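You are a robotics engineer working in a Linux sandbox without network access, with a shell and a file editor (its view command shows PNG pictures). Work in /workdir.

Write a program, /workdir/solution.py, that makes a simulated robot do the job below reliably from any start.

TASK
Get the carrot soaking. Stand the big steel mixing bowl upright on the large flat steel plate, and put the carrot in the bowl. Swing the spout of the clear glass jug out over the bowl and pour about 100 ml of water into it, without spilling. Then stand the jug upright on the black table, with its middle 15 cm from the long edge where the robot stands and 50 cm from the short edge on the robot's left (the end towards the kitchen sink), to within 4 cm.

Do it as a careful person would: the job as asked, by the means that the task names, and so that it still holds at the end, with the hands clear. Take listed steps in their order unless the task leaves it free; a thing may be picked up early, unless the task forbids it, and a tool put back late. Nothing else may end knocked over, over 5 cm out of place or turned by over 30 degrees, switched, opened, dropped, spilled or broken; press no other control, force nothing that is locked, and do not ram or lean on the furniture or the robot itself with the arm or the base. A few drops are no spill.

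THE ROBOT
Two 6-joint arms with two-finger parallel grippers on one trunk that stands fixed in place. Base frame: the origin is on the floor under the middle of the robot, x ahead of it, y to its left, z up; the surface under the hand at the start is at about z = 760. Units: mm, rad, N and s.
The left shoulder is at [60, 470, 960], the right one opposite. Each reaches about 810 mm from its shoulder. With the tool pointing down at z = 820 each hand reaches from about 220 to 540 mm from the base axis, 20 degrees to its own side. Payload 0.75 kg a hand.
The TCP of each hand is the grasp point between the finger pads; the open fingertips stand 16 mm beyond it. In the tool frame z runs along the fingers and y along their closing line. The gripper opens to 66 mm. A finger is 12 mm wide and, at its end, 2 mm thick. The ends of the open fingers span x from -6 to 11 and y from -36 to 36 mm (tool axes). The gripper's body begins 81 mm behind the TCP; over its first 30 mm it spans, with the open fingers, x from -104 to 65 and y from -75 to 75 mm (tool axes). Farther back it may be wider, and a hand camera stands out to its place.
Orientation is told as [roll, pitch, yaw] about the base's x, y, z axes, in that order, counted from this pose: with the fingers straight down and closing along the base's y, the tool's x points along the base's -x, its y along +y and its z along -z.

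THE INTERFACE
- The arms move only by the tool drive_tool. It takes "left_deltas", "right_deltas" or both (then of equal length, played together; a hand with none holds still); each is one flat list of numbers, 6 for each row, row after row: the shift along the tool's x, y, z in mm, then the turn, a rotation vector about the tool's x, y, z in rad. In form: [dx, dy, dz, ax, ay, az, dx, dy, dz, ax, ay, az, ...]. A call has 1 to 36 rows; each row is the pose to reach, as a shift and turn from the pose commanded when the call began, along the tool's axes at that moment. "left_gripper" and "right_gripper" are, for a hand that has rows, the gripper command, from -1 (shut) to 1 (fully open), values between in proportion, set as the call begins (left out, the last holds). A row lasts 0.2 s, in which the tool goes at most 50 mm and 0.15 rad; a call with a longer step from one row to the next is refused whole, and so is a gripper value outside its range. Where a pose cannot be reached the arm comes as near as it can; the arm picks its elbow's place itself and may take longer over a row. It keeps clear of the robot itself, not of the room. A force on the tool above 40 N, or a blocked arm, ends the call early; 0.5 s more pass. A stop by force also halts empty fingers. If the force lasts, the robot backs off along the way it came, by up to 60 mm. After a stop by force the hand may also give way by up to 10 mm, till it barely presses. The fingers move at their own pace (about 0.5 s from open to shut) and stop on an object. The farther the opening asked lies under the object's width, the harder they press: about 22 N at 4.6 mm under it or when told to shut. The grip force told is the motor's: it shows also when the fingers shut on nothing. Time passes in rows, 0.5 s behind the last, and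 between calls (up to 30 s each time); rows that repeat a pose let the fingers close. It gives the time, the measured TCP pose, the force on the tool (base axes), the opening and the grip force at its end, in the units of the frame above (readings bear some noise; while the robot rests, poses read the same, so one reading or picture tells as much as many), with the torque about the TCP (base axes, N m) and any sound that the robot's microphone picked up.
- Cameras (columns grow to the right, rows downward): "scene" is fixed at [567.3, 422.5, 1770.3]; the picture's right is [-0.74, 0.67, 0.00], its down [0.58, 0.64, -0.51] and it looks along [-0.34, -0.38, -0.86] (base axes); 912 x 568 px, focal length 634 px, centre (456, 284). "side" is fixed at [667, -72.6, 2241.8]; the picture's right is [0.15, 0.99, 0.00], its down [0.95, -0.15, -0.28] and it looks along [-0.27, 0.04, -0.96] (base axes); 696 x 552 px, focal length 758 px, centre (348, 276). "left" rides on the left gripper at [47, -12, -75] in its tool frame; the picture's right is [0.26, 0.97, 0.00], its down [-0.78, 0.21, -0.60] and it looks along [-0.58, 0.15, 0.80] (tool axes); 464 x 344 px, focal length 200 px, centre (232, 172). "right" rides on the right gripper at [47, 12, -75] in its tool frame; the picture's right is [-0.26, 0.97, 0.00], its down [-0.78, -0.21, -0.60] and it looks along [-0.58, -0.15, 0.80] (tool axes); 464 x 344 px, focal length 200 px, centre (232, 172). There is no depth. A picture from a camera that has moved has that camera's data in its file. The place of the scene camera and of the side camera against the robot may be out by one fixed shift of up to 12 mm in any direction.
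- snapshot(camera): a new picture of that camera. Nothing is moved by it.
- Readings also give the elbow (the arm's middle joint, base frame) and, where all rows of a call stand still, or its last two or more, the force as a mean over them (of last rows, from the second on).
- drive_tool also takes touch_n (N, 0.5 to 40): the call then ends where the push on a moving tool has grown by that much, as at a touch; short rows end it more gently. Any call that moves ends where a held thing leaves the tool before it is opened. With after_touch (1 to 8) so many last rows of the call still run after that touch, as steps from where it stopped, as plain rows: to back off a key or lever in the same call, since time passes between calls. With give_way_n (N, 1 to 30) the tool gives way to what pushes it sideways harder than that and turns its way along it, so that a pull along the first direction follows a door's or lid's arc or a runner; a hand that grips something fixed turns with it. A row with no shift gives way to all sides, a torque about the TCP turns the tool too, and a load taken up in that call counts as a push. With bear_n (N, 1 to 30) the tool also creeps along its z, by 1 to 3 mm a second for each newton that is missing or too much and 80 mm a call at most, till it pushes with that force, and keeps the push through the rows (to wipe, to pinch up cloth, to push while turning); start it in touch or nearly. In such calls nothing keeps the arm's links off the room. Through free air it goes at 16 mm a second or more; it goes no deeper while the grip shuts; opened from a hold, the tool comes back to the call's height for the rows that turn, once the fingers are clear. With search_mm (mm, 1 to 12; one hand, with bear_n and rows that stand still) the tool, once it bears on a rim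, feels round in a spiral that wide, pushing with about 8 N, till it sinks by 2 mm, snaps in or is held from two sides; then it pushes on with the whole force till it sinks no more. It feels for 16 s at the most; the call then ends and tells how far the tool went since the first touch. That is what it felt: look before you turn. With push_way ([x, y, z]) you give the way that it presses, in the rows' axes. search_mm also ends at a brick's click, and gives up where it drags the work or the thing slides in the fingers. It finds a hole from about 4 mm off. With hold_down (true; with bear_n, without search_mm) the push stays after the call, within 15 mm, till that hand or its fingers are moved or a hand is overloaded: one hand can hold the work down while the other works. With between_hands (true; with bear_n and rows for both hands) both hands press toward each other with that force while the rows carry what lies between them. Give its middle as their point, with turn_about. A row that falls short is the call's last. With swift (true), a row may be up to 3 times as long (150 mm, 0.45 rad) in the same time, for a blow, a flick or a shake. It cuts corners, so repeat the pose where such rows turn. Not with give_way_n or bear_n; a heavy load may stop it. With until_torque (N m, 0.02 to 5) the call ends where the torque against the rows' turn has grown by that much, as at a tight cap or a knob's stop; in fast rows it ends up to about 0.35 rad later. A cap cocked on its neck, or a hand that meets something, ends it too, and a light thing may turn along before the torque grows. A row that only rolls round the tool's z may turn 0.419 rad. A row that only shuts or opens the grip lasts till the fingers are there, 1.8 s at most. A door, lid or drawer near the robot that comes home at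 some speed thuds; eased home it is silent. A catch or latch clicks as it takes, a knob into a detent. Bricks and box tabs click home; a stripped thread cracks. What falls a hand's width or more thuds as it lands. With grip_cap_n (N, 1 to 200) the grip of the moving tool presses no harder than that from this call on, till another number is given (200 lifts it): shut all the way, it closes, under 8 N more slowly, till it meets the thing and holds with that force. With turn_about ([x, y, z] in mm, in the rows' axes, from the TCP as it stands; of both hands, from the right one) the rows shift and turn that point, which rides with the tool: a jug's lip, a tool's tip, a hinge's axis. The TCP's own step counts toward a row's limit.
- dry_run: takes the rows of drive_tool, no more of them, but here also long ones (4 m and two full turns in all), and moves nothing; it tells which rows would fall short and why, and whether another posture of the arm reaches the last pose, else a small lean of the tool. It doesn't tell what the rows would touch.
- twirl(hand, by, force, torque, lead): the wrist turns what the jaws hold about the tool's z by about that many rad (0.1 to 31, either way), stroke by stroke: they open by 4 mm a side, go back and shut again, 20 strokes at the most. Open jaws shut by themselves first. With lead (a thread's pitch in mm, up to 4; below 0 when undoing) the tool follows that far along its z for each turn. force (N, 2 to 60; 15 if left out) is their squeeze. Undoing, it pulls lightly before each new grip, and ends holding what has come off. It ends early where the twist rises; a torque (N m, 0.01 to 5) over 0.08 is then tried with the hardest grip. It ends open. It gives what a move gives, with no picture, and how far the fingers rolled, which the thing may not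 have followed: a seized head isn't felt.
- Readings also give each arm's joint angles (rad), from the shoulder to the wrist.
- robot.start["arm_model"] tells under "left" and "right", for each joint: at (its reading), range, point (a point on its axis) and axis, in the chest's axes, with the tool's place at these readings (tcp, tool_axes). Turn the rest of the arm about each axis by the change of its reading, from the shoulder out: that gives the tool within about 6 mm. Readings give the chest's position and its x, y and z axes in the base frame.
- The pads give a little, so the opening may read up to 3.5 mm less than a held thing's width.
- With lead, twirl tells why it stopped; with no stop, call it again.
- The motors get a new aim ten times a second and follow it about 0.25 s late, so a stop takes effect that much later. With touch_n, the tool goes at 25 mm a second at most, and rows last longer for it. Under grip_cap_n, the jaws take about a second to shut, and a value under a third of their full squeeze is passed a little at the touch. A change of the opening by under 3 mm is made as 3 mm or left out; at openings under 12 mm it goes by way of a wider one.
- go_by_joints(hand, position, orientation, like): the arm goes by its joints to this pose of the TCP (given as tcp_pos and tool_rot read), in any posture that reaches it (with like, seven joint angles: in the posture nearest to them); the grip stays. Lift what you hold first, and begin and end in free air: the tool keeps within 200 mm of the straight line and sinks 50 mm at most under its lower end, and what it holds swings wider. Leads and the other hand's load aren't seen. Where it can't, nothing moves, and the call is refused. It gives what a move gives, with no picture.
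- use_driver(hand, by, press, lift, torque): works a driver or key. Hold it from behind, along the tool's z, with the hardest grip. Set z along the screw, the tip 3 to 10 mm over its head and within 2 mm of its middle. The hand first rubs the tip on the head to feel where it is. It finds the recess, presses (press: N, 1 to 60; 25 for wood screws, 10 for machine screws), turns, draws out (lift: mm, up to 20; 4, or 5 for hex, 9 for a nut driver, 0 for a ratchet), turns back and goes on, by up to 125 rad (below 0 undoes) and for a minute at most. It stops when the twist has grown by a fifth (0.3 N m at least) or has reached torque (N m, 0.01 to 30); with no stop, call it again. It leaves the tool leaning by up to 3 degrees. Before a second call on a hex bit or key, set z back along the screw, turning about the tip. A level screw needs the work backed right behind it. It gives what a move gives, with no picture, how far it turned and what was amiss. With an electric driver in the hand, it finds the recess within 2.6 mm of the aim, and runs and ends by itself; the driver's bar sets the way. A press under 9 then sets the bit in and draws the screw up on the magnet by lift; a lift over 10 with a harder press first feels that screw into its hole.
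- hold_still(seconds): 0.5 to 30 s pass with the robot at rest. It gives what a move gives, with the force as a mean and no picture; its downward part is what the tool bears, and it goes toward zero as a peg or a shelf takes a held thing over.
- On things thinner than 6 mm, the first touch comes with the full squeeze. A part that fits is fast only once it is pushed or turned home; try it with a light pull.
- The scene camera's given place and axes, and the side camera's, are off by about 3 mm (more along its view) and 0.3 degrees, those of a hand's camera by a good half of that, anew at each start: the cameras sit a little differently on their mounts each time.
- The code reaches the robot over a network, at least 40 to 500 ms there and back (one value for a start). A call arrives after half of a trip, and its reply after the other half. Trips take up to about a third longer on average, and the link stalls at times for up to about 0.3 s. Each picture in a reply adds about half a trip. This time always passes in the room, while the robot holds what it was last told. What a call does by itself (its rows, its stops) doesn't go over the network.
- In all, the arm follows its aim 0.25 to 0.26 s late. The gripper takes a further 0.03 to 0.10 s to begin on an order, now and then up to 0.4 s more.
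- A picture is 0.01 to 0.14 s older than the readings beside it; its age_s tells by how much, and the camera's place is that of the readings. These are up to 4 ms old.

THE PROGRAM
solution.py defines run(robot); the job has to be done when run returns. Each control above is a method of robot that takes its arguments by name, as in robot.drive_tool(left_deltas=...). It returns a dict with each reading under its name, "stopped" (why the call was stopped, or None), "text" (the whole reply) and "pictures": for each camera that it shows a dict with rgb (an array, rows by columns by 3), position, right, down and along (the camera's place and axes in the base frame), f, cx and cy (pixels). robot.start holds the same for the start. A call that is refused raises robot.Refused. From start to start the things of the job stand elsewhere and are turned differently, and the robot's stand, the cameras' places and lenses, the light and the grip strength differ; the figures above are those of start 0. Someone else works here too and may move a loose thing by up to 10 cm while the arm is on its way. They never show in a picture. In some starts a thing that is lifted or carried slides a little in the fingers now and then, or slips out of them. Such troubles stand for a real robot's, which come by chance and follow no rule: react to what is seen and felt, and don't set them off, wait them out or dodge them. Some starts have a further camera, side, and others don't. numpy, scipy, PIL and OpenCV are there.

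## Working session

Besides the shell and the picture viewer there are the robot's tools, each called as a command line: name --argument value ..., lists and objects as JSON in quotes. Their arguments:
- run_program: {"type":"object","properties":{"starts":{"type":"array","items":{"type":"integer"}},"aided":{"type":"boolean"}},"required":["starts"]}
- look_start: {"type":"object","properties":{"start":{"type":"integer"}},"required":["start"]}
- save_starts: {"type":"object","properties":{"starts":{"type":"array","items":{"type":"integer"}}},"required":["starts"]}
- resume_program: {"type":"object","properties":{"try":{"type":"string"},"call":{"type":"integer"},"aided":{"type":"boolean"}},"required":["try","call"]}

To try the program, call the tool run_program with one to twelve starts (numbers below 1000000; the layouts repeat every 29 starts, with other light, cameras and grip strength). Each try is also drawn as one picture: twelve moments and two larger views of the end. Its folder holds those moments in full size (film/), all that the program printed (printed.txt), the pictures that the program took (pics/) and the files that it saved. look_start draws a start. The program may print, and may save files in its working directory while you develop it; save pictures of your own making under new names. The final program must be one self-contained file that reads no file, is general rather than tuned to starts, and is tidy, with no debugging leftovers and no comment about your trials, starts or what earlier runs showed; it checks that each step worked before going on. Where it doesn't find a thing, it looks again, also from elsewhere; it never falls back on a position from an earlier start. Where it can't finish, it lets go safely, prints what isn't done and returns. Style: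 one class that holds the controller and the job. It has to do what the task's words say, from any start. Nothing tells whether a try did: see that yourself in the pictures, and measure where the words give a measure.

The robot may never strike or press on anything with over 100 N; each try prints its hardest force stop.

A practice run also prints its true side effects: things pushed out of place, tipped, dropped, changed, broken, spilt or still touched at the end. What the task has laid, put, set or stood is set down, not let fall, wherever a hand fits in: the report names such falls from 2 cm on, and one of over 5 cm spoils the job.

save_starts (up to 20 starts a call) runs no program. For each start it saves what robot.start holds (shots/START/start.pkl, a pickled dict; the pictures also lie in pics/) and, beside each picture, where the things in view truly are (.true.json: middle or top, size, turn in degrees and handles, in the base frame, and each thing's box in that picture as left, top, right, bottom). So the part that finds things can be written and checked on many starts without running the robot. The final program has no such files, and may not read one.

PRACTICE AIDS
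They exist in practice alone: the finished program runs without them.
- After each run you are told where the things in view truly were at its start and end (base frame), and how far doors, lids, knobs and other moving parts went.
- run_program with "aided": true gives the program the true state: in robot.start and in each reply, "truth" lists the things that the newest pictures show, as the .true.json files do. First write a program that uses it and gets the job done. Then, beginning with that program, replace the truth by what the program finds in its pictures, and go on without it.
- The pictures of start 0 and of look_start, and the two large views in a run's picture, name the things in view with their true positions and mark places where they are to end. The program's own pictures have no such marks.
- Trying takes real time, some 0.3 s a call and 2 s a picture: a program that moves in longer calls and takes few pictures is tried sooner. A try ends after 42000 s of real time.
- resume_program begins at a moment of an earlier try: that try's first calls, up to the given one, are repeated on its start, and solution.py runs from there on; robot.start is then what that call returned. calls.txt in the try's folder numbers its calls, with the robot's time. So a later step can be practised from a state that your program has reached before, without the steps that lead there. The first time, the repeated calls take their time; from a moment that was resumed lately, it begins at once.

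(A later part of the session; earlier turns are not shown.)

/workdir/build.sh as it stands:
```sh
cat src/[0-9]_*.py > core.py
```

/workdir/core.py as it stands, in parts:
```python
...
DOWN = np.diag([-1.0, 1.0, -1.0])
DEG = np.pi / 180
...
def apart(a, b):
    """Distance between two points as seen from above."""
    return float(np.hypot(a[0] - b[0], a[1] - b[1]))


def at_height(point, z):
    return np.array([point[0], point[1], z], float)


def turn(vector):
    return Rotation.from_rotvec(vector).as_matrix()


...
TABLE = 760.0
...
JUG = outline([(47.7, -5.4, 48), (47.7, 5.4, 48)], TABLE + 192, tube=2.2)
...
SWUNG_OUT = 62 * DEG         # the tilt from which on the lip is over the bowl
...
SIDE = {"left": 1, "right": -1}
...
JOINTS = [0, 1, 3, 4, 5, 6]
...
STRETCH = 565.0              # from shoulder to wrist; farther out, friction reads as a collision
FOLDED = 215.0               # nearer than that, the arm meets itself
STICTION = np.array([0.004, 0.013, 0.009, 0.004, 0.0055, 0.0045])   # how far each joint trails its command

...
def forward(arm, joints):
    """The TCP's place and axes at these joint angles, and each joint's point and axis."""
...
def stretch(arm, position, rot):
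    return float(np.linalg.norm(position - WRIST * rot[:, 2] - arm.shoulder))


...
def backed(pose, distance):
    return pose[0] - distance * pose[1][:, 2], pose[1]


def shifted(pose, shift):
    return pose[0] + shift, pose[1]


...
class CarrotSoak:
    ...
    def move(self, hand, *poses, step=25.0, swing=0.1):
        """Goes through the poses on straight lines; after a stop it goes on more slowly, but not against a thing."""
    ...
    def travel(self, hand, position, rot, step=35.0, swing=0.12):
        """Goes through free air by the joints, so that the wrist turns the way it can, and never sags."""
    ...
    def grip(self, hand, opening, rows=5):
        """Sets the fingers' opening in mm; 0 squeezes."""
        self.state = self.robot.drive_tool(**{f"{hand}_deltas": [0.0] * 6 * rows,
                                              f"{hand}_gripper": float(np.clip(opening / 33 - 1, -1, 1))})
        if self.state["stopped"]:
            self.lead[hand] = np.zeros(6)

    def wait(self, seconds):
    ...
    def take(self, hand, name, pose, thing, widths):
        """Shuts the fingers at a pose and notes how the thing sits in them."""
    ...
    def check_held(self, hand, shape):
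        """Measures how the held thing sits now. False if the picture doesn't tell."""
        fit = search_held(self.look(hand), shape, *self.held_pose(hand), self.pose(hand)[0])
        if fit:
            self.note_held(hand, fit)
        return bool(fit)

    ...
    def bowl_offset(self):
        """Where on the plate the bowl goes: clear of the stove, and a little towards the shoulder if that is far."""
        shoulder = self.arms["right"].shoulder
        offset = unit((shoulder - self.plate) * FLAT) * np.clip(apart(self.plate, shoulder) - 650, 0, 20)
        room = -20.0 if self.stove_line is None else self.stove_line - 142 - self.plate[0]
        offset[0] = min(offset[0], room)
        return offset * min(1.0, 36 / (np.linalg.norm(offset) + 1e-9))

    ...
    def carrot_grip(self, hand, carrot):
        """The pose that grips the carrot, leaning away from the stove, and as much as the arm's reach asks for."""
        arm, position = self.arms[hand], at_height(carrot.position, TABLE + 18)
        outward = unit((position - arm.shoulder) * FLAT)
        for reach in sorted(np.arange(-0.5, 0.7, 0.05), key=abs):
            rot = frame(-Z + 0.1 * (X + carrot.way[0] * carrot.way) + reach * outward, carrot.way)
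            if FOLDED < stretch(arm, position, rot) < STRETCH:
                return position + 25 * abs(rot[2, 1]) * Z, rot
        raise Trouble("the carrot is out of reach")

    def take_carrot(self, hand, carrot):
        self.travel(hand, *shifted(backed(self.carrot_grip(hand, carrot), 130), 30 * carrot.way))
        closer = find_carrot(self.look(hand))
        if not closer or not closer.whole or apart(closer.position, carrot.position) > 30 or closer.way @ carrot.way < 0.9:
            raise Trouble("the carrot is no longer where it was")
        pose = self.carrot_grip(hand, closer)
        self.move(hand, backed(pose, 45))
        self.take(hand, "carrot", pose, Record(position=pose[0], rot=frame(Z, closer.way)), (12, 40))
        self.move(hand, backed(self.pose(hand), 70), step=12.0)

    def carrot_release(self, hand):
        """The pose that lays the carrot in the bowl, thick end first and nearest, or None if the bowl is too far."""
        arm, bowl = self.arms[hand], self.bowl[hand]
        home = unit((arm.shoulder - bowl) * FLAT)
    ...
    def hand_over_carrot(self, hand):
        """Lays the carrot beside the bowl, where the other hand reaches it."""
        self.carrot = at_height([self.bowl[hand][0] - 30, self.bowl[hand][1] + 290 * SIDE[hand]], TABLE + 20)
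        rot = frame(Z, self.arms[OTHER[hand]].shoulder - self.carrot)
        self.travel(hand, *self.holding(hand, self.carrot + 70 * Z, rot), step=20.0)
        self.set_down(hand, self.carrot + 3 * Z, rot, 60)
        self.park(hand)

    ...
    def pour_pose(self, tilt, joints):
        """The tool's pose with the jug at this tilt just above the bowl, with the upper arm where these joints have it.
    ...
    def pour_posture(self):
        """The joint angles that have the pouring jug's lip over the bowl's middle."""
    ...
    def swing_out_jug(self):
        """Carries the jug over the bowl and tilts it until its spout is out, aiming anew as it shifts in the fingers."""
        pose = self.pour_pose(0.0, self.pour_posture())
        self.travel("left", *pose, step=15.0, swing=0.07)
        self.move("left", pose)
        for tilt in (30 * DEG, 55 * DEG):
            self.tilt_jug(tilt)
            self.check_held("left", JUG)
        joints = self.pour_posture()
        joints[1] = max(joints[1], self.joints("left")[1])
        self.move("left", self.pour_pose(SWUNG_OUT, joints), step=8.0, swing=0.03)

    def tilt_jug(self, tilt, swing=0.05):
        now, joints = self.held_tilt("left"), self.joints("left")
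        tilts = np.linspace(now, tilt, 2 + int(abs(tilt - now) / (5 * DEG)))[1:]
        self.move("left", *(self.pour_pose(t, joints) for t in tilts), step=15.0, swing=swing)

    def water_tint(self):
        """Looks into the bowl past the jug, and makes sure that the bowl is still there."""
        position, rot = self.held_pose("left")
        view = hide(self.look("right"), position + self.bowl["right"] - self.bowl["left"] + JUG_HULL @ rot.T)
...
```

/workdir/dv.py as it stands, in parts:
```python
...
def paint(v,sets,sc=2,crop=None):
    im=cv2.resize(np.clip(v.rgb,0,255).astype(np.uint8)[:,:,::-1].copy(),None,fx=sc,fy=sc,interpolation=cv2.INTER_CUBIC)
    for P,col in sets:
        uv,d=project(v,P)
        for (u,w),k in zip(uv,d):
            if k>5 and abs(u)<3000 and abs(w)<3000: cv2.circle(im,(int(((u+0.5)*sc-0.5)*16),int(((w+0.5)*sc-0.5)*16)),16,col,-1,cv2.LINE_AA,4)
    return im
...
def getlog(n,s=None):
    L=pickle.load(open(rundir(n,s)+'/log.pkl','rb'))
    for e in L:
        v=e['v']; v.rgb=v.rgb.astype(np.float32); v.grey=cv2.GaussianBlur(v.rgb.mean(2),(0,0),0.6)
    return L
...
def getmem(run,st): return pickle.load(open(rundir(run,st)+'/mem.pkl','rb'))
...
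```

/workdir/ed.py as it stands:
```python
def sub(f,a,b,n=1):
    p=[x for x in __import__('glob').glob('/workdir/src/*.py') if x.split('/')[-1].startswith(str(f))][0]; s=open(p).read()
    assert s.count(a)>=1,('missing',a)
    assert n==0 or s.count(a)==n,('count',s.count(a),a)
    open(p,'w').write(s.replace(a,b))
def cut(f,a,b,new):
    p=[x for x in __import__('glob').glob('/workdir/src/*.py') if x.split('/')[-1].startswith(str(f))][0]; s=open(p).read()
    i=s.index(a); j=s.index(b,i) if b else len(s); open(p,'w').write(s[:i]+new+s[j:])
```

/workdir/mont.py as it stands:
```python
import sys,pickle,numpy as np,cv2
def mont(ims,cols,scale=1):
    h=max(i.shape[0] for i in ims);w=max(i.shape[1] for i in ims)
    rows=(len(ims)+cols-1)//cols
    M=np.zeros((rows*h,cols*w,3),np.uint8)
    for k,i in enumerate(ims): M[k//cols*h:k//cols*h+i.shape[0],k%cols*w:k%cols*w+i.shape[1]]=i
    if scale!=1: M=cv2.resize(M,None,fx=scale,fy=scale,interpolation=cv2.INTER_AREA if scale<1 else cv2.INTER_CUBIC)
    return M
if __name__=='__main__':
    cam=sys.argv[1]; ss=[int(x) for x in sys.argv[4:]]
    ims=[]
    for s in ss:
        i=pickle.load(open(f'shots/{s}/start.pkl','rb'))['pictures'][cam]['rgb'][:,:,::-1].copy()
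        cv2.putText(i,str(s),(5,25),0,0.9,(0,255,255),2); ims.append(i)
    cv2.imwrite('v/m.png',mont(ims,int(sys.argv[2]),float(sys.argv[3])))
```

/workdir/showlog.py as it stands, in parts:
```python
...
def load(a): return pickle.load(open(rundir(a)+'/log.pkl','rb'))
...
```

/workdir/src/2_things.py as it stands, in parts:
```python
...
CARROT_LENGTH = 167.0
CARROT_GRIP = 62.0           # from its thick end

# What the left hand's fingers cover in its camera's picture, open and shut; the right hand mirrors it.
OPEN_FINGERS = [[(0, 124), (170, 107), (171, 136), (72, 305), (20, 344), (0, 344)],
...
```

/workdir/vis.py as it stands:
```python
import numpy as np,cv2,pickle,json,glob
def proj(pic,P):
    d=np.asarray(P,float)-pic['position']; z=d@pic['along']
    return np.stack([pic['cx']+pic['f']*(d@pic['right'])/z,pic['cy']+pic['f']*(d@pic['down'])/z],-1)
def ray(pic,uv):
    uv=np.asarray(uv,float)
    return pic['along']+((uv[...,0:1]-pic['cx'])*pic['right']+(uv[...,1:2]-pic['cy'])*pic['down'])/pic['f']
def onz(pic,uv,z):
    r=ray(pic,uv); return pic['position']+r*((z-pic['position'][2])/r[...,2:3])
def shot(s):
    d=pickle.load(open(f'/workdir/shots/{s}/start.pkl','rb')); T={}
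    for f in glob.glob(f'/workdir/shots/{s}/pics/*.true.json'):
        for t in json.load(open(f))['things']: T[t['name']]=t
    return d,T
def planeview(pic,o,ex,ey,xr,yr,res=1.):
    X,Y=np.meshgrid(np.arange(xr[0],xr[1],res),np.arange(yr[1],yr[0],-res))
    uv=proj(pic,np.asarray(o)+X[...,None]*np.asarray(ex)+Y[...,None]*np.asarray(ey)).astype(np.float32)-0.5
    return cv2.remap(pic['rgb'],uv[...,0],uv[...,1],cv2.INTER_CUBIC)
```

```bash
cd /workdir; python - <<'E'
from dv import *
np.set_printoptions(suppress=True,precision=2,linewidth=220)
M=getmem(33,48); a=M['mem'][76]['read_arms']['left']
for n,name,k,r in M['calls']:
    if (73<=n<=83 or 182<=n<=195 or 250<=n<=256) and 'left_deltas' in k:
        p=np.array(r['left_tcp_pos']); R=Rotation.from_euler('xyz',r['left_tool_rot']).as_matrix()@DOWN
        print(n,len(k['left_deltas'])//6,np.round(p),'str %.0f'%stretch(a,p,R),np.array(r['left_joint angles'])[JOINTS],np.round(r['left_force']),(r['stopped'] or '')[:18])
print([r['text'] for n,name,k,r in M['calls'] if n==77][0])
M=getmem(33,53)
for n,name,k,r in M['calls']:
    if (70<=n<=90) and 'left_deltas' in k:
        p=np.array(r['left_tcp_pos']); R=Rotation.from_euler('xyz',r['left_tool_rot']).as_matrix()@DOWN
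        print(n,len(k['left_deltas'])//6,np.round(p),'str %.0f'%stretch(a,p,R),np.array(r['left_joint angles'])[JOINTS],np.round(r['left_force']),(r['stopped'] or '')[:18])
M=getmem(33,49)
for n,name,k,r in M['calls']:
    if (50<=n<=56 or 82<=n<=86) and 'right_deltas' in k:
        print(n,len(k['right_deltas'])//6,np.round(r['right_tcp_pos'],1),np.array(r['right_tool_rot']),np.array(r['right_joint angles'])[JOINTS],np.round(r['right_force']),(r['stopped'] or '')[:18])
print([r['text'] for n,name,k,r in M['calls'] if n==55][0][-900:])
E
```

```text
73 5 [396. 214. 966.] str 486 [0.62 0.3  1.48 0.06 1.45 1.66] [ -2.   2. -20.] 
75 14 [ 392.  247. 1110.] str 537 [0.56 0.19 1.16 0.05 1.83 1.6 ] [-18.  10. -23.] 
77 17 [ 404.  193. 1136.] str 585 [0.67 0.41 0.73 0.02 2.03 0.64] [ 8. -7.  2.] stopped in row 17 
78 2 [ 404.  193. 1135.] str 585 [0.67 0.42 0.72 0.02 2.04 0.61] [ 6. -4.  2.] stopped in row 2 (
79 3 [ 403.  192. 1139.] str 587 [0.67 0.42 0.7  0.02 2.05 0.57] [ 4. -4.  1.] stopped in row 3 (
80 16 [ 402.  214. 1124.] str 572 [0.62 0.36 0.87 0.05 2.   1.66] [ 26. -19.   7.] 
81 17 [394. 213. 966.] str 475 [0.63 0.27 1.54 0.05 1.38 1.66] [ 7. -5. -4.] 
82 1 [397. 215. 965.] str 476 [0.62 0.27 1.53 0.06 1.38 1.66] [-16.  12. -14.] 
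83 1 [399. 214. 964.] str 477 [0.62 0.28 1.52 0.05 1.38 1.66] [-16.  13. -12.] 
182 14 [ 402.  244. 1111.] str 542 [0.54 0.21 1.12 0.1  1.83 1.97] [-19.  11. -24.] 
184 25 [ 397.  194. 1136.] str 581 [0.68 0.39 0.77 0.03 2.02 0.52] [ 7. -6.  1.] stopped in row 24 
185 4 [ 398.  193. 1135.] str 583 [0.68 0.41 0.74 0.03 2.05 0.44] [ 4. -4.  1.] stopped in row 4 (
186 4 [ 397.  194. 1143.] str 586 [0.68 0.41 0.71 0.01 2.06 0.36] [ 8. -7. -2.] 
187 1 [ 399.  192. 1141.] str 585 [0.68 0.41 0.72 0.02 2.05 0.36] [ 18. -14.   6.] 
188 12 [ 402.   96. 1160.] str 584 [0.68 0.41 0.74 0.4  1.69 0.48] [ 1.  2. -8.] 
190 13 [ 432.   14. 1128.] str 552 [0.68 0.41 1.04 0.75 1.1  0.36] [ 6. -4.  1.] 
192 9 [ 433.  -17. 1091.] str 520 [ 0.69  0.43  1.27  1.15  0.86 -0.1 ] [ 3. -1. -1.] 
195 4 [ 430.  -22. 1076.] str 496 [ 0.69  0.43  1.42  1.49  0.8  -0.45] [ 2. -0. -2.] 
250 32 [ 406.  167. 1149.] str 593 [0.68 0.46 0.6  0.1  2.02 0.41] [ 5. -4. -8.] 
252 17 [ 409.  172. 1140.] str 590 [0.67 0.45 0.66 0.09 2.   0.47] [-12.   9. -15.] stopped in row 3 (
253 26 [ 387.  278. 1137.] str 531 [0.52 0.09 1.2  0.02 1.83 1.35] [ 19. -12.   4.] 
255 13 [382. 276. 994.] str 455 [ 0.58  0.13  1.64 -0.08  1.45  1.44] [ 2. -0. -1.] 
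256 3 [386. 278. 970.] str 446 [ 0.57  0.15  1.68 -0.08  1.39  1.44] [ 2. -2. -2.] 
time_s: 151.2
left_tcp_pos: [403.6, 192.9, 1135.7]
left_tool_rot: [0.007, 0.037, -0.035]
left_force: [7.5, -6.6, 1.7]
left_wrist_torque: [-0.14, 0.28, -0.02]
left_gripper_width: 3.5
left_grasp_force: 32.8
left_joint angles: [0.67, 0.415, 0.0, 0.728, 0.019, 2.033, 0.644]
left_elbow: [197.0, 361.1, 1211.2]
right_tcp_pos: [188.5, 3.6, 1023.4]
right_tool_rot: [0.098, 0.935, -2.883]
right_force: [-1.3, -0.5, 0.9]
right_wrist_torque: [0.04, 0.04, -0.02]
right_gripper_width: 65.5
right_grasp_force: 0.1
right_joint angles: [1.641, 0.367, 0.0, 1.466, -0.967, 1.365, -1.47]
right_elbow: [49.2, -307.0, 1219.0]
left joints allow a turn about the tool's z of: [3.665, -2.269]
chest position: [0.2, 0.1, 960.1]
chest axes: [[1.0, 0.0, -0.0001], [0.0, 1.0, -0.0001], [0.0001, 0.0001, 1.0]]
stops so far: 1, the hardest at 40 N
stopped in row 17 (left hand): the force on the tool passed its limit at 40 N (the readings are from after the stop); the commanded pose is now the measured one
71 13 [ 288.  316. 1104.] str 433 [ 0.6  -0.3   1.75 -0.01  1.64 -1.95] [ -8.   4. -20.] 
73 34 [ 370.  188. 1143.] str 572 [ 0.76  0.31  0.87 -0.05  2.    0.49] [-17.  17. -27.] 
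74 3 [ 374.  182. 1138.] str 577 [ 0.76  0.35  0.82 -0.05  2.02  0.71] [-15.  14. -23.] 
75 1 [ 374.  182. 1138.] str 577 [ 0.76  0.35  0.82 -0.05  2.02  0.71] [ 3. -1. -9.] 
76 12 [ 377.   82. 1145.] str 573 [0.76 0.35 0.86 0.31 1.62 0.79] [ 6. -6.  0.] 
78 14 [ 384.  -15. 1108.] str 528 [0.77 0.35 1.22 0.84 0.98 0.4 ] [ 2.  1. -3.] 
80 7 [ 398.  -31. 1077.] str 514 [0.74 0.43 1.31 1.17 0.9  0.1 ] [-1.  1. -4.] 
83 4 [ 389.  -34. 1064.] str 490 [ 0.74  0.43  1.45  1.48  0.87 -0.22] [ 3.  0. -3.] 
84 3 [ 385.  -34. 1062.] str 486 [ 0.74  0.43  1.47  1.52  0.89 -0.27] [ 2. -0. -4.] 
87 3 [ 385.  -36. 1058.] str 482 [ 0.74  0.43  1.5   1.58  0.87 -0.32] [ 2.  1. -4.] 
90 3 [ 380.  -36. 1055.] str 477 [ 0.74  0.43  1.52  1.63  0.89 -0.38] [ 3. -3. -3.] 
51 4 [ 319.5 -472.9  908.9] [-0.07  0.07  2.35] [-0.02 -0.25  2.37  0.01  0.92 -2.38] [2. 1. 7.] 
53 4 [ 310.4 -466.4  822.1] [-0.06  0.09  2.31] [ 0.04 -0.03  2.53 -0.06  0.54 -2.23] [ 4. -1.  7.] 
54 5 [ 313.5 -469.2  776.7] [-0.04  0.11  2.31] [ 0.05  0.16  2.54 -0.17  0.35 -2.1 ] [-4.  1. 32.] 
55 7 [ 311.1 -470.6  776.2] [-0.02  0.13  2.39] [ 0.06  0.15  2.56 -0.24  0.33 -2.1 ] [-1.  4.  2.] stopped in row 1 (
83 4 [ 306.7 -464.6  822.5] [-0.05  0.09  2.33] [ 0.05 -0.04  2.54 -0.07  0.54 -2.23] [ 4. -2.  6.] 
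84 5 [ 312.8 -471.3  776.7] [-0.04  0.1   2.32] [ 0.04  0.16  2.54 -0.15  0.35 -2.15] [-3.  0.  1.] stopped in row 5 (
85 1 [ 313.1 -471.4  776.7] [-0.04  0.1   2.31] [ 0.04  0.16  2.54 -0.15  0.35 -2.14] [-8.  1. 26.] 
86 7 [ 311.5 -472.3  776.2] [-0.03  0.12  2.38] [ 0.04  0.15  2.56 -0.21  0.33 -2.13] [-4.  4. -2.] stopped in row 1 (
wrist_torque: [-0.04, 0.05, -0.04]
left_gripper_width: 66.0
left_grasp_force: 0.0
left_joint angles: [1.66, -0.079, 0.0, 2.119, -0.97, 1.265, -1.304]
left_elbow: [57.0, 434.1, 1263.9]
right_tcp_pos: [311.1, -470.6, 776.2]
right_tool_rot: [-0.024, 0.131, 2.386]
right_force: [-1.0, 3.8, 1.6]
right_mean force: [-6.68, -1.43, 34.57]
right_wrist_torque: [-0.08, -0.14, 0.15]
right_gripper_width: 57.5
right_grasp_force: 0.1
right_joint angles: [0.059, 0.154, 0.0, 2.56, -0.244, 0.328, -2.1]
right_elbow: [165.0, -464.1, 1246.9]
right joints allow a turn about the tool's z of: [5.061, -0.873]
chest position: [-0.0, 0.3, 959.8]
chest axes: [[1.0, 0.0001, 0.0], [-0.0001, 1.0, -0.0002], [0.0, 0.0002, 1.0]]
stops so far: 1, the hardest at 70 N
stopped in row 1 (right hand): the force on the tool passed its limit at 70 N (the readings are from after the stop); the commanded pose is now the measured one
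```

```bash
cd /workdir; cat > fr.py <<'E'
from dv import *
np.set_printoptions(suppress=True,precision=2,linewidth=220)
def jac(a,j):
    p,R,pts,ax=forward(a,j); return np.vstack([np.cross(ax,p-pts).T/1000,ax.T]),p,R
for run,st in ((33,48),(33,53),(29,13)):
    M=getmem(run,st); print(st); last=None
    for n,name,k,r in M['calls']:
        if 'left_joint angles' not in r: continue
        j=np.array(r['left_joint angles'])[JOINTS]
        m=M['mem'][n-1]; a=m['read_arms']['left']
        if 'left' in m['held'] and m['held']['left'].name=='jug' and 'left_deltas' in k and np.abs(j-last).max()>0.1:
            J,p,R=jac(a,j); tau=J.T@np.r_[r['left_force'],r['left_wrist_torque']]
            print(n,'str %.0f'%stretch(a,p,R),j,'d',j-last,'tau',tau,'F',np.round(r['left_force']),'S' if r['stopped'] else '')
        last=j
E
python fr.py | cut -c1-200 | head -70
```

```text
48
75 str 537 [0.56 0.19 1.16 0.05 1.83 1.6 ] d [-0.06 -0.11 -0.32 -0.    0.38 -0.06] tau [ 0.53  5.19  8.48 -0.07  3.2  -0.05] F [-18.  10. -23.] 
77 str 585 [0.67 0.41 0.73 0.02 2.03 0.64] d [ 0.11  0.22 -0.43 -0.04  0.2  -0.95] tau [ 0.21  1.13 -1.07  0.35 -1.85 -0.03] F [ 8. -7.  2.] S
80 str 572 [0.62 0.36 0.87 0.05 2.   1.66] d [-0.05 -0.06  0.16  0.03 -0.05  1.09] tau [-0.1   2.42 -5.01 -0.   -6.44 -0.03] F [ 26. -19.   7.] 
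81 str 475 [0.63 0.27 1.54 0.05 1.38 1.66] d [ 0.01 -0.09  0.67  0.   -0.62 -0.  ] tau [-0.1   1.56 -1.19 -0.02 -1.65  0.02] F [ 7. -5. -4.] 
107 str 538 [0.55 0.2  1.15 0.07 1.83 1.72] d [-0.06 -0.11 -0.31  0.    0.37 -0.05] tau [ 0.45  5.45  8.42 -0.23  3.11 -0.01] F [-17.  10. -23.] 
109 str 583 [0.67 0.4  0.75 0.02 2.03 0.7 ] d [ 0.11  0.2  -0.4  -0.05  0.2  -1.03] tau [ 0.22  1.31 -1.57  0.28 -2.47 -0.01] F [10. -9.  3.] S
112 str 570 [0.61 0.36 0.89 0.07 1.97 1.78] d [-0.06 -0.07  0.16  0.05 -0.07  1.16] tau [-0.29  2.09 -5.04 -0.17 -6.12  0.01] F [ 26. -18.   7.] 
113 str 484 [0.62 0.24 1.49 0.07 1.38 1.76] d [ 0.01 -0.12  0.59  0.   -0.59 -0.02] tau [ -0.17  -9.62 -12.19   0.08  -3.69  -0.05] F [ 17. -12.  25.] 
148 str 538 [0.55 0.19 1.15 0.07 1.83 1.85] d [-0.06 -0.11 -0.32 -0.01  0.38 -0.04] tau [ 0.41  6.02  8.92 -0.42  3.01 -0.1 ] F [-18.  11. -25.] 
150 str 583 [0.66 0.4  0.75 0.03 2.04 0.72] d [ 0.11  0.2  -0.4  -0.04  0.2  -1.13] tau [ 0.44  0.85 -0.61  0.33 -1.12 -0.02] F [ 4. -5.  1.] S
152 str 587 [0.67 0.42 0.7  0.02 2.06 0.56] d [ 0.    0.   -0.04 -0.    0.02 -0.1 ] tau [ 0.22  0.73 -0.71  0.27 -1.18 -0.01] F [ 5. -5.  2.] S
153 str 574 [0.61 0.36 0.85 0.08 2.   1.9 ] d [-0.06 -0.06  0.15  0.06 -0.06  1.34] tau [-0.54  2.78 -4.71 -0.18 -6.41 -0.05] F [ 27. -18.   6.] 
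154 str 477 [0.61 0.27 1.53 0.07 1.38 1.88] d [ 0.01 -0.1   0.68 -0.01 -0.62 -0.01] tau [-0.27  1.85 -0.59 -0.07 -1.27  0.03] F [ 6. -4. -4.] 
182 str 542 [0.54 0.21 1.12 0.1  1.83 1.97] d [-0.07 -0.12 -0.31  0.02  0.37 -0.05] tau [ 0.58  5.6   8.94 -0.29  3.6  -0.1 ] F [-19.  11. -24.] 
184 str 581 [0.68 0.39 0.77 0.03 2.02 0.52] d [ 0.14  0.17 -0.35 -0.08  0.2  -1.45] tau [ 0.    1.33 -0.88  0.27 -1.68 -0.03] F [ 7. -6.  1.] S
188 str 584 [0.68 0.41 0.74 0.4  1.69 0.48] d [-0.    0.    0.02  0.38 -0.36  0.12] tau [-0.84  4.25  3.16 -1.06  1.33  0.05] F [ 1.  2. -8.] 
190 str 552 [0.68 0.41 1.04 0.75 1.1  0.36] d [ 0.   -0.    0.31  0.35 -0.59 -0.12] tau [-0.84  1.5  -0.03 -0.58 -0.36  0.01] F [ 6. -4.  1.] 
192 str 520 [ 0.69  0.43  1.27  1.15  0.86 -0.1 ] d [ 0.01  0.02  0.23  0.41 -0.24 -0.46] tau [-0.7   1.7   0.86 -0.83  0.14 -0.01] F [ 3. -1. -1.] 
195 str 496 [ 0.69  0.43  1.42  1.49  0.8  -0.45] d [ 0.    0.    0.15  0.34 -0.07 -0.34] tau [-0.49  2.09  1.28 -1.01 -0.12 -0.09] F [ 2. -0. -2.] 
229 str 476 [ 0.7   0.45  1.53  1.79  0.83 -0.73] d [ 0.    0.   -0.14 -0.23 -0.1   0.25] tau [ 3.42  5.09  8.06 -3.01  1.55  0.16] F [-16.  13. -11.] 
232 str 452 [ 0.7   0.45  1.65  2.    0.91 -0.95] d [ 0.    0.    0.13  0.21  0.09 -0.22] tau [-1.29  4.38  1.66 -0.82 -2.48 -0.05] F [ 6. -5. -5.] 
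235 str 471 [ 0.7   0.45  1.55  1.84  0.84 -0.78] d [-0.    0.   -0.13 -0.23 -0.11  0.24] tau [ 2.26  5.53  7.85 -2.87  1.03  0.16] F [-13.  13. -12.] 
238 str 450 [ 0.7   0.45  1.66  2.02  0.93 -0.98] d [ 0.    0.    0.11  0.18  0.09 -0.2 ] tau [-1.18  4.18  1.3  -0.73 -2.49 -0.08] F [ 6. -6. -4.] 
241 str 468 [ 0.7   0.45  1.57  1.88  0.85 -0.82] d [ 0.    0.   -0.13 -0.22 -0.13  0.22] tau [ 1.98  5.4   7.46 -2.7   0.73  0.21] F [-12.  12. -11.] 
244 str 450 [ 0.7   0.45  1.66  2.03  0.93 -0.99] d [ 0.    0.    0.1   0.16  0.09 -0.17] tau [-1.21  4.22  1.36 -0.67 -2.51 -0.05] F [ 6. -6. -4.] 
247 str 468 [ 0.7   0.46  1.57  1.88  0.85 -0.83] d [ 0.    0.   -0.14 -0.22 -0.13  0.22] tau [ 2.69  4.68  7.28 -2.73  1.14  0.2 ] F [-14.  12. -10.] 
250 str 593 [0.68 0.46 0.6  0.1  2.02 0.41] d [-0.02  0.   -0.96 -1.78  1.17  1.25] tau [-0.21  4.1   1.24  0.05 -1.63 -0.04] F [ 5. -4. -8.] 
253 str 531 [0.52 0.09 1.2  0.02 1.83 1.35] d [-0.15 -0.36  0.55 -0.07 -0.18  0.87] tau [ 0.28  2.67 -3.62  0.31 -4.48 -0.08] F [ 19. -12.   4.] 
255 str 455 [ 0.58  0.13  1.64 -0.08  1.45  1.44] d [ 0.06  0.04  0.44 -0.09 -0.38  0.09] tau [-0.27  0.56 -0.08  0.14 -0.33  0.01] F [ 2. -0. -1.] 
53
69 str 352 [ 0.64 -0.18  2.1  -0.    1.2  -1.92] d [ 0.01 -0.02 -0.06 -0.01  0.11  0.02] tau [-0.18  5.97  4.87 -0.13 -0.54  0.02] F [  3.  -2. -20.] 
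71 str 433 [ 0.6  -0.3   1.75 -0.01  1.64 -1.95] d [-0.04 -0.13 -0.35 -0.01  0.45 -0.02] tau [0.17 4.36 7.79 0.22 2.1  0.02] F [ -8.   4. -20.] 
73 str 572 [ 0.76  0.31  0.87 -0.05  2.    0.49] d [ 0.16  0.62 -0.88 -0.04  0.35  2.44] tau [-0.37  6.27  8.64  0.4   3.89 -0.08] F [-17.  17. -27.] 
74 str 577 [ 0.76  0.35  0.82 -0.05  2.02  0.71] d [ 0.01  0.04 -0.05 -0.    0.03  0.22] tau [ 0.05  5.44  7.05  0.5   3.16 -0.08] F [-15.  14. -23.] 
76 str 573 [0.76 0.35 0.86 0.31 1.62 0.79] d [ 0.    0.    0.04  0.36 -0.4   0.08] tau [-0.44  2.06 -0.23 -0.42 -1.2  -0.01] F [ 6. -6.  0.] 
78 str 528 [0.77 0.35 1.22 0.84 0.98 0.4 ] d [ 0.   -0.    0.36  0.53 -0.64 -0.39] tau [-0.9   2.36  1.7  -1.29  0.59 -0.17] F [ 2.  1. -3.] 
80 str 514 [0.74 0.43 1.31 1.17 0.9  0.1 ] d [-0.03  0.08  0.09  0.33 -0.08 -0.3 ] tau [ 0.51  2.53  2.3  -1.45  0.71 -0.21] F [-1.  1. -4.] 
83 str 490 [ 0.74  0.43  1.45  1.48  0.87 -0.22] d [ 0.    0.    0.14  0.31 -0.03 -0.32] tau [-0.95  2.27  1.33 -1.21 -0.38 -0.16] F [ 3.  0. -3.] 
102 str 488 [ 0.75  0.44  1.46  1.52  0.87 -0.26] d [ 0.    0.   -0.13 -0.25 -0.05  0.27] tau [ 2.82  5.66  7.9  -3.05  2.17  0.08] F [-13.  12. -12.] 
105 str 465 [ 0.75  0.44  1.58  1.74  0.91 -0.51] d [ 0.    0.    0.13  0.23  0.04 -0.26] tau [-1.01  3.71  1.6  -1.2  -2.   -0.17] F [ 4. -4. -5.] 
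108 str 488 [ 0.75  0.44  1.46  1.56  0.87 -0.29] d [ 0.    0.   -0.16 -0.27 -0.07  0.29] tau [ 3.06  4.83  7.91 -3.11  2.53  0.05] F [-15.  15. -11.] 
111 str 461 [ 0.75  0.45  1.61  1.79  0.91 -0.55] d [ 0.    0.    0.15  0.23  0.04 -0.26] tau [-1.24  3.87  1.71 -1.19 -2.12 -0.18] F [ 4. -3. -5.] 
114 str 481 [ 0.75  0.45  1.5   1.62  0.88 -0.36] d [ 0.    0.   -0.13 -0.24 -0.07  0.25] tau [ 3.02  5.84  7.83 -3.14  1.8   0.05] F [-13.  12. -12.] 
117 str 460 [ 0.75  0.45  1.61  1.83  0.94 -0.58] d [ 0.   -0.    0.12  0.21  0.06 -0.23] tau [-0.76  3.36  1.51 -1.12 -1.93 -0.15] F [ 3. -4. -4.] 
120 str 477 [ 0.76  0.45  1.52  1.67  0.88 -0.41] d [ 0.    0.   -0.14 -0.23 -0.08  0.26] tau [ 2.95  5.73  7.62 -3.11  1.53  0.05] F [-12.  11. -12.] 
123 str 454 [ 0.76  0.45  1.64  1.87  0.95 -0.64] d [ 0.    0.    0.12  0.2   0.07 -0.23] tau [-0.8   4.39  1.9  -1.17 -2.32 -0.12] F [ 4. -5. -6.] 
126 str 473 [ 0.76  0.45  1.54  1.71  0.89 -0.45] d [ 0.    0.   -0.13 -0.22 -0.11  0.24] tau [ 2.75  5.86  7.77 -3.18  1.33  0.04] F [-12.  12. -12.] 
129 str 450 [ 0.76  0.45  1.66  1.9   0.96 -0.67] d [ 0.   -0.    0.12  0.2   0.08 -0.22] tau [-1.61  4.58  1.72 -0.97 -2.67 -0.12] F [ 6. -5. -6.] 
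132 str 471 [ 0.76  0.45  1.55  1.74  0.91 -0.48] d [-0.    0.   -0.14 -0.22 -0.1   0.25] tau [ 2.15  5.45  7.23 -2.98  1.12  0.09] F [-11.  12. -11.] 
135 str 592 [0.74 0.46 0.63 0.13 2.04 0.78] d [-0.02  0.01 -0.92 -1.6   1.13  1.26] tau [-0.27  2.04 -2.36  0.1  -4.6  -0.04] F [ 14. -14.   2.] 
137 str 519 [ 0.55  0.01  1.28  0.04  1.94 -0.59] d [-0.19 -0.45  0.64 -0.09 -0.1  -1.37] tau [ 0.4   3.21 -2.68  0.59 -3.47  0.01] F [ 16. -12.   3.] 
139 str 401 [ 0.57 -0.03  1.89 -0.    1.28 -0.49] d [ 0.03 -0.03  0.61 -0.04 -0.67  0.1 ] tau [-0.27  1.32  0.97  0.19  0.41 -0.02] F [ 1.  0. -2.] 
13
93 str 500 [0.21 0.02 1.4  0.04 1.81 1.26] d [-0.08 -0.1  -0.35 -0.    0.4  -0.09] tau [0.52 4.57 6.68 0.2  1.2  0.02] F [-12.   1. -20.] 
95 str 549 [ 0.46  0.17  1.07 -0.01  1.96  0.3 ] d [ 0.26  0.15 -0.32 -0.06  0.15 -0.96] tau [-0.19  4.59  6.14  0.51  2.12 -0.06] F [-11.   6. -18.] 
97 str 542 [0.45 0.17 1.13 0.4  1.6  0.36] d [-0.    0.    0.04  0.41 -0.34  0.08] tau [-0.68  2.08  0.77 -0.65 -0.1   0.01] F [ 4. -1. -2.] 
99 str 481 [0.45 0.17 1.5  0.87 0.88 0.03] d [ 0.01  0.01  0.38  0.48 -0.73 -0.33] tau [-0.66  2.14  1.78 -1.04  0.74 -0.07] F [ 1.  2. -2.] 
101 str 442 [ 0.46  0.18  1.7   1.41  0.7  -0.45] d [ 0.    0.01  0.2   0.54 -0.17 -0.47] tau [-0.26  2.18  1.84 -1.13  0.17 -0.17] F [ 1.  1. -3.] 
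104 str 412 [ 0.46  0.18  1.84  1.77  0.73 -0.76] d [ 0.01  0.    0.14  0.35  0.02 -0.32] tau [-0.2   2.59  1.58 -1.01 -1.24 -0.17] F [ 2. -2. -3.] 
129 str 391 [ 0.47  0.19  1.93  2.01  0.8  -0.99] d [ 0.    0.   -0.14 -0.23 -0.14  0.21] tau [ 2.7   5.27  8.12 -2.83 -0.15  0.06] F [-14.   6. -12.] 
132 str 363 [ 0.47  0.19  2.05  2.21  0.92 -1.19] d [ 0.    0.    0.13  0.21  0.12 -0.2 ] tau [-1.29  4.01  1.84 -0.73 -2.55 -0.22] F [ 5. -2. -5.] 
135 str 385 [ 0.47  0.19  1.96  2.06  0.83 -1.04] d [-0.    0.   -0.14 -0.21 -0.15  0.19] tau [ 1.68  5.88  7.88 -2.63 -0.79  0.06] F [-11.   6. -13.] 
138 str 552 [0.45 0.2  1.04 0.04 1.7  0.34] d [-0.02  0.01 -0.91 -2.02  0.88  1.38] tau [ 0.2   2.44 -2.18  0.57 -3.67  0.05] F [15. -8.  0.] 
139 str 490 [0.45 0.19 1.45 0.83 0.85 0.06] d [ 0.   -0.    0.41  0.8  -0.85 -0.28] tau [-0.39  3.77  1.19 -0.78 -0.09 -0.06] F [ 7. -3. -3.] 
141 str 469 [0.43 0.18 1.57 0.89 0.82 0.02] d [-0.01 -0.01  0.11  0.03 -0.02 -0.05] tau [ 1.55  2.92  6.72 -1.38  3.03  0.12] F [-15.   8. -10.] S
142 str 324 [ 0.27 -0.43  2.21  0.99  0.93 -0.18] d [-0.16 -0.61  0.64  0.1   0.11 -0.2 ] tau [-1.79  4.78  0.47 -0.9  -2.47  0.04] F [15. -6. -8.] 
143 str 288 [ 0.17 -0.46  2.35  1.34  0.95 -0.51] d [-0.1  -0.03  0.14  0.35  0.02 -0.33] tau [-2.21  5.27  0.87 -1.14 -3.14  0.  ] F [16. -6. -8.] 
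144 str 274 [ 0.12 -0.45  2.4   1.5   1.02 -0.65] d [-0.06  0.01  0.05  0.16  0.07 -0.14] tau [ 0.88  0.98  1.6  -1.41 -0.2  -0.08] F [-2. -3. -2.] 
145 str 262 [ 0.07 -0.42  2.44  1.63  1.1  -0.76] d [-0.04  0.03  0.04  0.13  0.08 -0.12] tau [ 0.75  0.85  1.33 -1.44 -0.53 -0.07] F [-1. -3. -2.] 
```

```bash
cd /workdir; python - <<'E'
from dv import *
import re
for d in sorted(glob.glob('runs/02[39]*')+glob.glob('runs/03[23]*')):
    try: M=pickle.load(open(d+'/mem.pkl','rb'))
    except Exception: continue
    for l in open(d+'/dbg.txt'):
        m=re.match(r'\[(\d+) .*take carrot (\w+) err (.*) w (\S+)',l)
        if m:
            n,h=int(m[1]),m[2]; r=M['calls'][n-2][3]; r2=M['calls'][n-1][3]
            print(d[5:],h,m[3],m[4],'z',r[h+'_tcp_pos'][2],'F',r[h+'_force'],'after',r2[h+'_force'])
E
```

```text
023_start1 right [ 3.1 -2.8  0.3] 26.9 z 780.9 F [-5.9, 0.9, -7.4] after [-6.2, 0.8, -0.7]
023_start2 right [2.3 0.  0.5] 24.8 z 778.6 F [-10.6, -0.2, 5.6] after [-9.2, 0.6, 4.2]
023_start27 right [ 2.3  0.8 -1.2] 26.7 z 783.6 F [-11.6, 1.6, 6.6] after [-1.9, 0.4, 6.4]
023_start4 right [ 0.2  1.2 -1.2] 27.1 z 779.1 F [3.7, -0.7, -5.0] after [1.4, 0.9, -0.9]
023_start6 right [ 2.8  2.2 -2. ] 25.2 z 778.6 F [-11.8, -4.4, 10.5] after [-6.4, -0.4, 6.0]
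023_start6 left [-0.5  0.7 -0.4] 24.9 z 788.6 F [-7.6, 22.7, 6.0] after [-8.4, 21.0, 4.3]
029_start13 right [ 0.2 -0.7 -0.7] 26.2 z 782.2 F [-10.2, -1.5, 6.0] after [-11.8, -4.0, 5.0]
029_start13 left [-10.3  -4.6   0.6] 26.9 z 780.5 F [8.0, -22.4, 4.3] after [5.6, -22.8, 5.1]
029_start17 right [ 1.1 -0.2 -0.8] 27.0 z 782.7 F [-10.8, -0.3, 4.7] after [-7.7, -1.1, 2.8]
029_start26 right [ 2.9  1.  -1.8] 25.8 z 778.2 F [-11.7, -6.5, 10.3] after [-4.8, -7.6, 3.1]
029_start28 right [-6.8 -0.6 -2.5] 25.9 z 778.2 F [8.7, -1.3, -7.3] after [9.5, -3.2, -0.8]
029_start7 right [ 1.  -0.2 -0.4] 27.1 z 781.2 F [1.1, 1.8, 8.1] after [3.9, 1.1, 6.2]
029_start7 left [ 0.8 -1.8  0.8] 25.3 z 782.1 F [-8.7, 22.0, 4.6] after [-7.4, 22.2, 3.2]
032_start34 right [-6.4  1.5 31.1] 0.0 z 815.4 F [1.2, -0.8, 7.4] after [0.4, 0.7, 4.0]
032_start34 right [-2.5  0.8 22.2] 0.0 z 805.4 F [1.4, 2.0, 6.9] after [0.4, 0.0, 9.9]
032_start34 right [-0.3  0.3 -0.3] 26.9 z 782.7 F [2.8, 2.4, 7.3] after [0.3, -1.8, 3.6]
033_start41 right [ 0.4 -2.5 -0.6] 26.5 z 779.8 F [3.2, 2.8, 7.4] after [4.4, 0.1, 7.5]
033_start48 right [-5.  -0.2 -2. ] 26.6 z 780.1 F [15.6, -0.6, -1.3] after [4.6, -1.0, 0.3]
033_start49 right [-4.  -0.3  1. ] 57.5 z 776.7 F [-4.3, 1.2, 31.7] after [-1.0, 3.8, 1.6]
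033_start49 right [-2.5 -2.4  1.3] 56.1 z 776.7 F [-18.0, 4.0, 26.2] after [-0.4, 4.6, -0.4]
033_start49 right [-2.3 -0.5  1. ] 50.7 z 776.7 F [-8.0, 1.0, 25.5] after [-3.5, 4.0, -1.9]
033_start49 right [-1.2 -0.1  1.1] 55.8 z 776.6 F [-21.3, 1.1, 29.2] after [-2.0, 3.0, -0.7]
033_start49 right [-1.2 -0.   1.1] 57.1 z 776.6 F [-19.4, 1.6, 28.9] after [-9.6, 2.7, 16.1]
033_start49 right [-2.5  0.3  1. ] 51.3 z 776.8 F [-11.6, 1.2, 25.2] after [-1.3, 5.0, -1.8]
033_start52 right [-1.   0.7 -1.1] 26.9 z 780.2 F [3.2, 3.1, 7.5] after [2.0, 1.8, 11.6]
033_start53 right [-1.9 -2.3 -1.2] 27.0 z 776.8 F [-3.1, 1.3, -9.2] after [5.9, 0.3, -1.7]
033_start63 right [-0.4 -0.3 -1.4] 27.2 z 782.3 F [3.6, 2.5, 7.2] after [4.6, 3.5, 7.2]
```

```bash
cd /workdir; grep -h survey runs/033*/dbg.txt | cut -c1-200; cat > e9.py <<'E'
from ed import *
sub('4','''FOLDED = 215.0 ''','''LOADED_STRETCH = 550.0       # the same with the jug's weight
FOLDED = 215.0 ''')
sub('4','''STICTION =''','''TOUCH = 16.0                 # N; an upward force beyond what friction shows
STICTION =''')
sub('5','''        self.state = self.robot.drive_tool(**{f"{hand}_deltas": [0.0] * 6 * rows,
                                              f"{hand}_gripper": float(np.clip(opening / 33 - 1, -1, 1))})
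        if self.state["stopped"]:
            self.lead[hand] = np.zeros(6)
''','''        for _ in range(3 if opening else 1):
            self.state = self.robot.drive_tool(**{f"{hand}_deltas": [0.0] * 6 * rows,
                                                  f"{hand}_gripper": float(np.clip(opening / 33 - 1, -1, 1))})
            if not self.state["stopped"]:
                return
            self.lead[hand] = np.zeros(6)
''')
sub('6','''at_height(carrot.position, TABLE + 18)''','''at_height(carrot.position, CARROT_HELD)''')
sub('2','''CARROT_GRIP = 62.0           # from its thick end
''','''CARROT_GRIP = 62.0           # from its thick end
CARROT_HELD = TABLE + 21     # the TCP's height when the fingertips just clear the table
''')
sub('6','''        self.move(hand, backed(pose, 45))
        self.take(''','''        self.move(hand, backed(pose, 45))
        for _ in range(3):
            self.move(hand, pose, step=6.0)
            if self.state[f"{hand}_force"][2] < TOUCH:
                break
            pose = shifted(pose, 4 * Z)
        self.take(''')
sub('6','''290 * SIDE[hand]], TABLE + 20)''','''290 * SIDE[hand]], CARROT_HELD)''')
sub('6','''self.carrot + 3 * Z, rot, 60)''','''self.carrot + 5 * Z, rot, 60)''')
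sub('6','''np.clip(apart(self.plate, shoulder) - 650, 0, 20)''','''np.clip(apart(self.plate, shoulder) - 650, 8, 20)''')
sub('6','''clear of the stove, and a little towards the shoulder if that is far."""''','''clear of the stove, and a little towards the shoulder, more if that is far."""''')
cut('6','''        pose = self.pour_pose(0.0, self.pour_posture())''','''    def tilt_jug''','''        joints = self.pour_posture()
        while stretch(self.arms["left"], *self.pour_pose(0.0, joints)) > LOADED_STRETCH and joints[1] > 0:
            joints[1] -= DEG
        self.travel("left", *self.pour_pose(0.0, joints), step=15.0, swing=0.07)
        self.tilt_jug(30 * DEG)
        for tilt in (55 * DEG, SWUNG_OUT):
            self.check_held("left", JUG)
            joints = self.pour_posture()
            joints[1] = max(joints[1], self.joints("left")[1])
            self.move("left", self.pour_pose(tilt, joints), step=10.0, swing=0.04)

''')
E
python e9.py; sh build.sh; python -c "import core"
```

```text
[52 112s] survey [372.3 363.3 760. ] [370. 370. 760.] [362.2 295.5 964.3] 0.95/0.40 jug [386, 285, 873] y-180 t0 z760
[144 296s] survey [370.7 361.6 760. ] [370. 370. 760.] [355.2 361.8 953.4] 0.97/1.00 jug [379, 360, 873] y177 t0 z760
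[55 100s] survey [364.2 307.1 760. ] [370. 320. 760.] None None jug [386, 235, 873] y-180 t0 z760
[263 498s] survey [368.2 309.8 760. ] [370. 320. 760.] [352.8 303.4 953.3] 0.98/1.00 jug [377, 301, 873] y176 t0 z760
[49 95s] survey [362.5 363.3 760. ] [370. 370. 760.] [360.  302.1 978.8] 0.98/0.23 jug [386, 285, 873] y-180 t0 z760
[137 251s] survey [366.4 365.6 760. ] [370. 370. 760.] [352.5 357.3 955.2] 0.92/1.00 jug [379, 355, 873] y176 t0 z760
[54 103s] survey [362.2 309.2 760. ] [370. 320. 760.] None None jug [317, 282, 873] y-86 t0 z760
[147 288s] survey [364.2 311.4 760. ] [370. 320. 760.] [380.7 300.5 952.3] 0.97/0.69 jug [358, 301, 873] y6 t0 z760
[53 94s] survey [376.5 357.1 760. ] [370. 370. 760.] [362.9 294.9 966.3] 0.96/0.36 jug [386, 285, 873] y-180 t0 z760
[138 241s] survey [372.7 357.3 760. ] [370. 370. 760.] [360.6 359.1 954.6] 0.87/1.00 jug [384, 361, 873] y-173 t0 z760
```

```bash
cd /workdir; python - <<'E'
from dv import *
ims=[]
for run,st in ((33,41),(33,63),(33,48),(33,53)):
    L=[e for e in getlog(run,st) if e['by'].startswith('survey')]
    e=L[-1]; v=e['v']; t=e['T']['black glass table']
    gx,gy=t['top'][0]+20,t['top'][1]+470
    line=np.array([[x,gy+500,760] for x in range(int(gx-150),700,10)]+[[gx-150,y,760] for y in range(200,int(gy+500),10)],float)
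    P=[]
    for n in ('beetroot','cauliflower','glass pan lid','idli pot lid'):
        b=e['T'].get(n)
        if b:
            if st==41: print(b)
            c=np.array(b['centre'],float); s=b['size']; R=turn(Z*b['yaw']*DEG)
            P+= [c]+[c+R@np.array([i*s[0]/2,j*s[1]/2,0]) for i,j in((1,0),(-1,0),(0,1),(0,-1))]
    ims.append(paint(v,[(line,(0,255,0)),(np.array(P),(255,0,0))],4)[100:800,900:1856])
cv2.imwrite('v/m.png',mont(ims,2))
E
```

```text
{'name': 'beetroot', 'centre': [300.0, 780.0, 793.0], 'size': [98.0, 68.0, 66.0], 'yaw': 110.0, 'tilt': 0, 'foot_top_z': [760.0, 826.0]}
{'name': 'cauliflower', 'centre': [330.0, 615.0, 826.0], 'size': [156.0, 156.0, 132.0], 'yaw': 90.0, 'tilt': 0, 'foot_top_z': [760.0, 892.0]}
{'name': 'glass pan lid', 'centre': [670.0, 722.0, 854.0], 'size': [224.0, 224.0, 49.0], 'yaw': 95.0, 'tilt': 0, 'foot_top_z': [829.0, 878.0], 'handles': [[670.0, 722.0, 871.0]]}
{'name': 'idli pot lid', 'centre': [578.0, 470.0, 909.0], 'size': [196.0, 196.0, 69.0], 'yaw': 90.0, 'tilt': 0, 'foot_top_z': [875.0, 944.0]}
```

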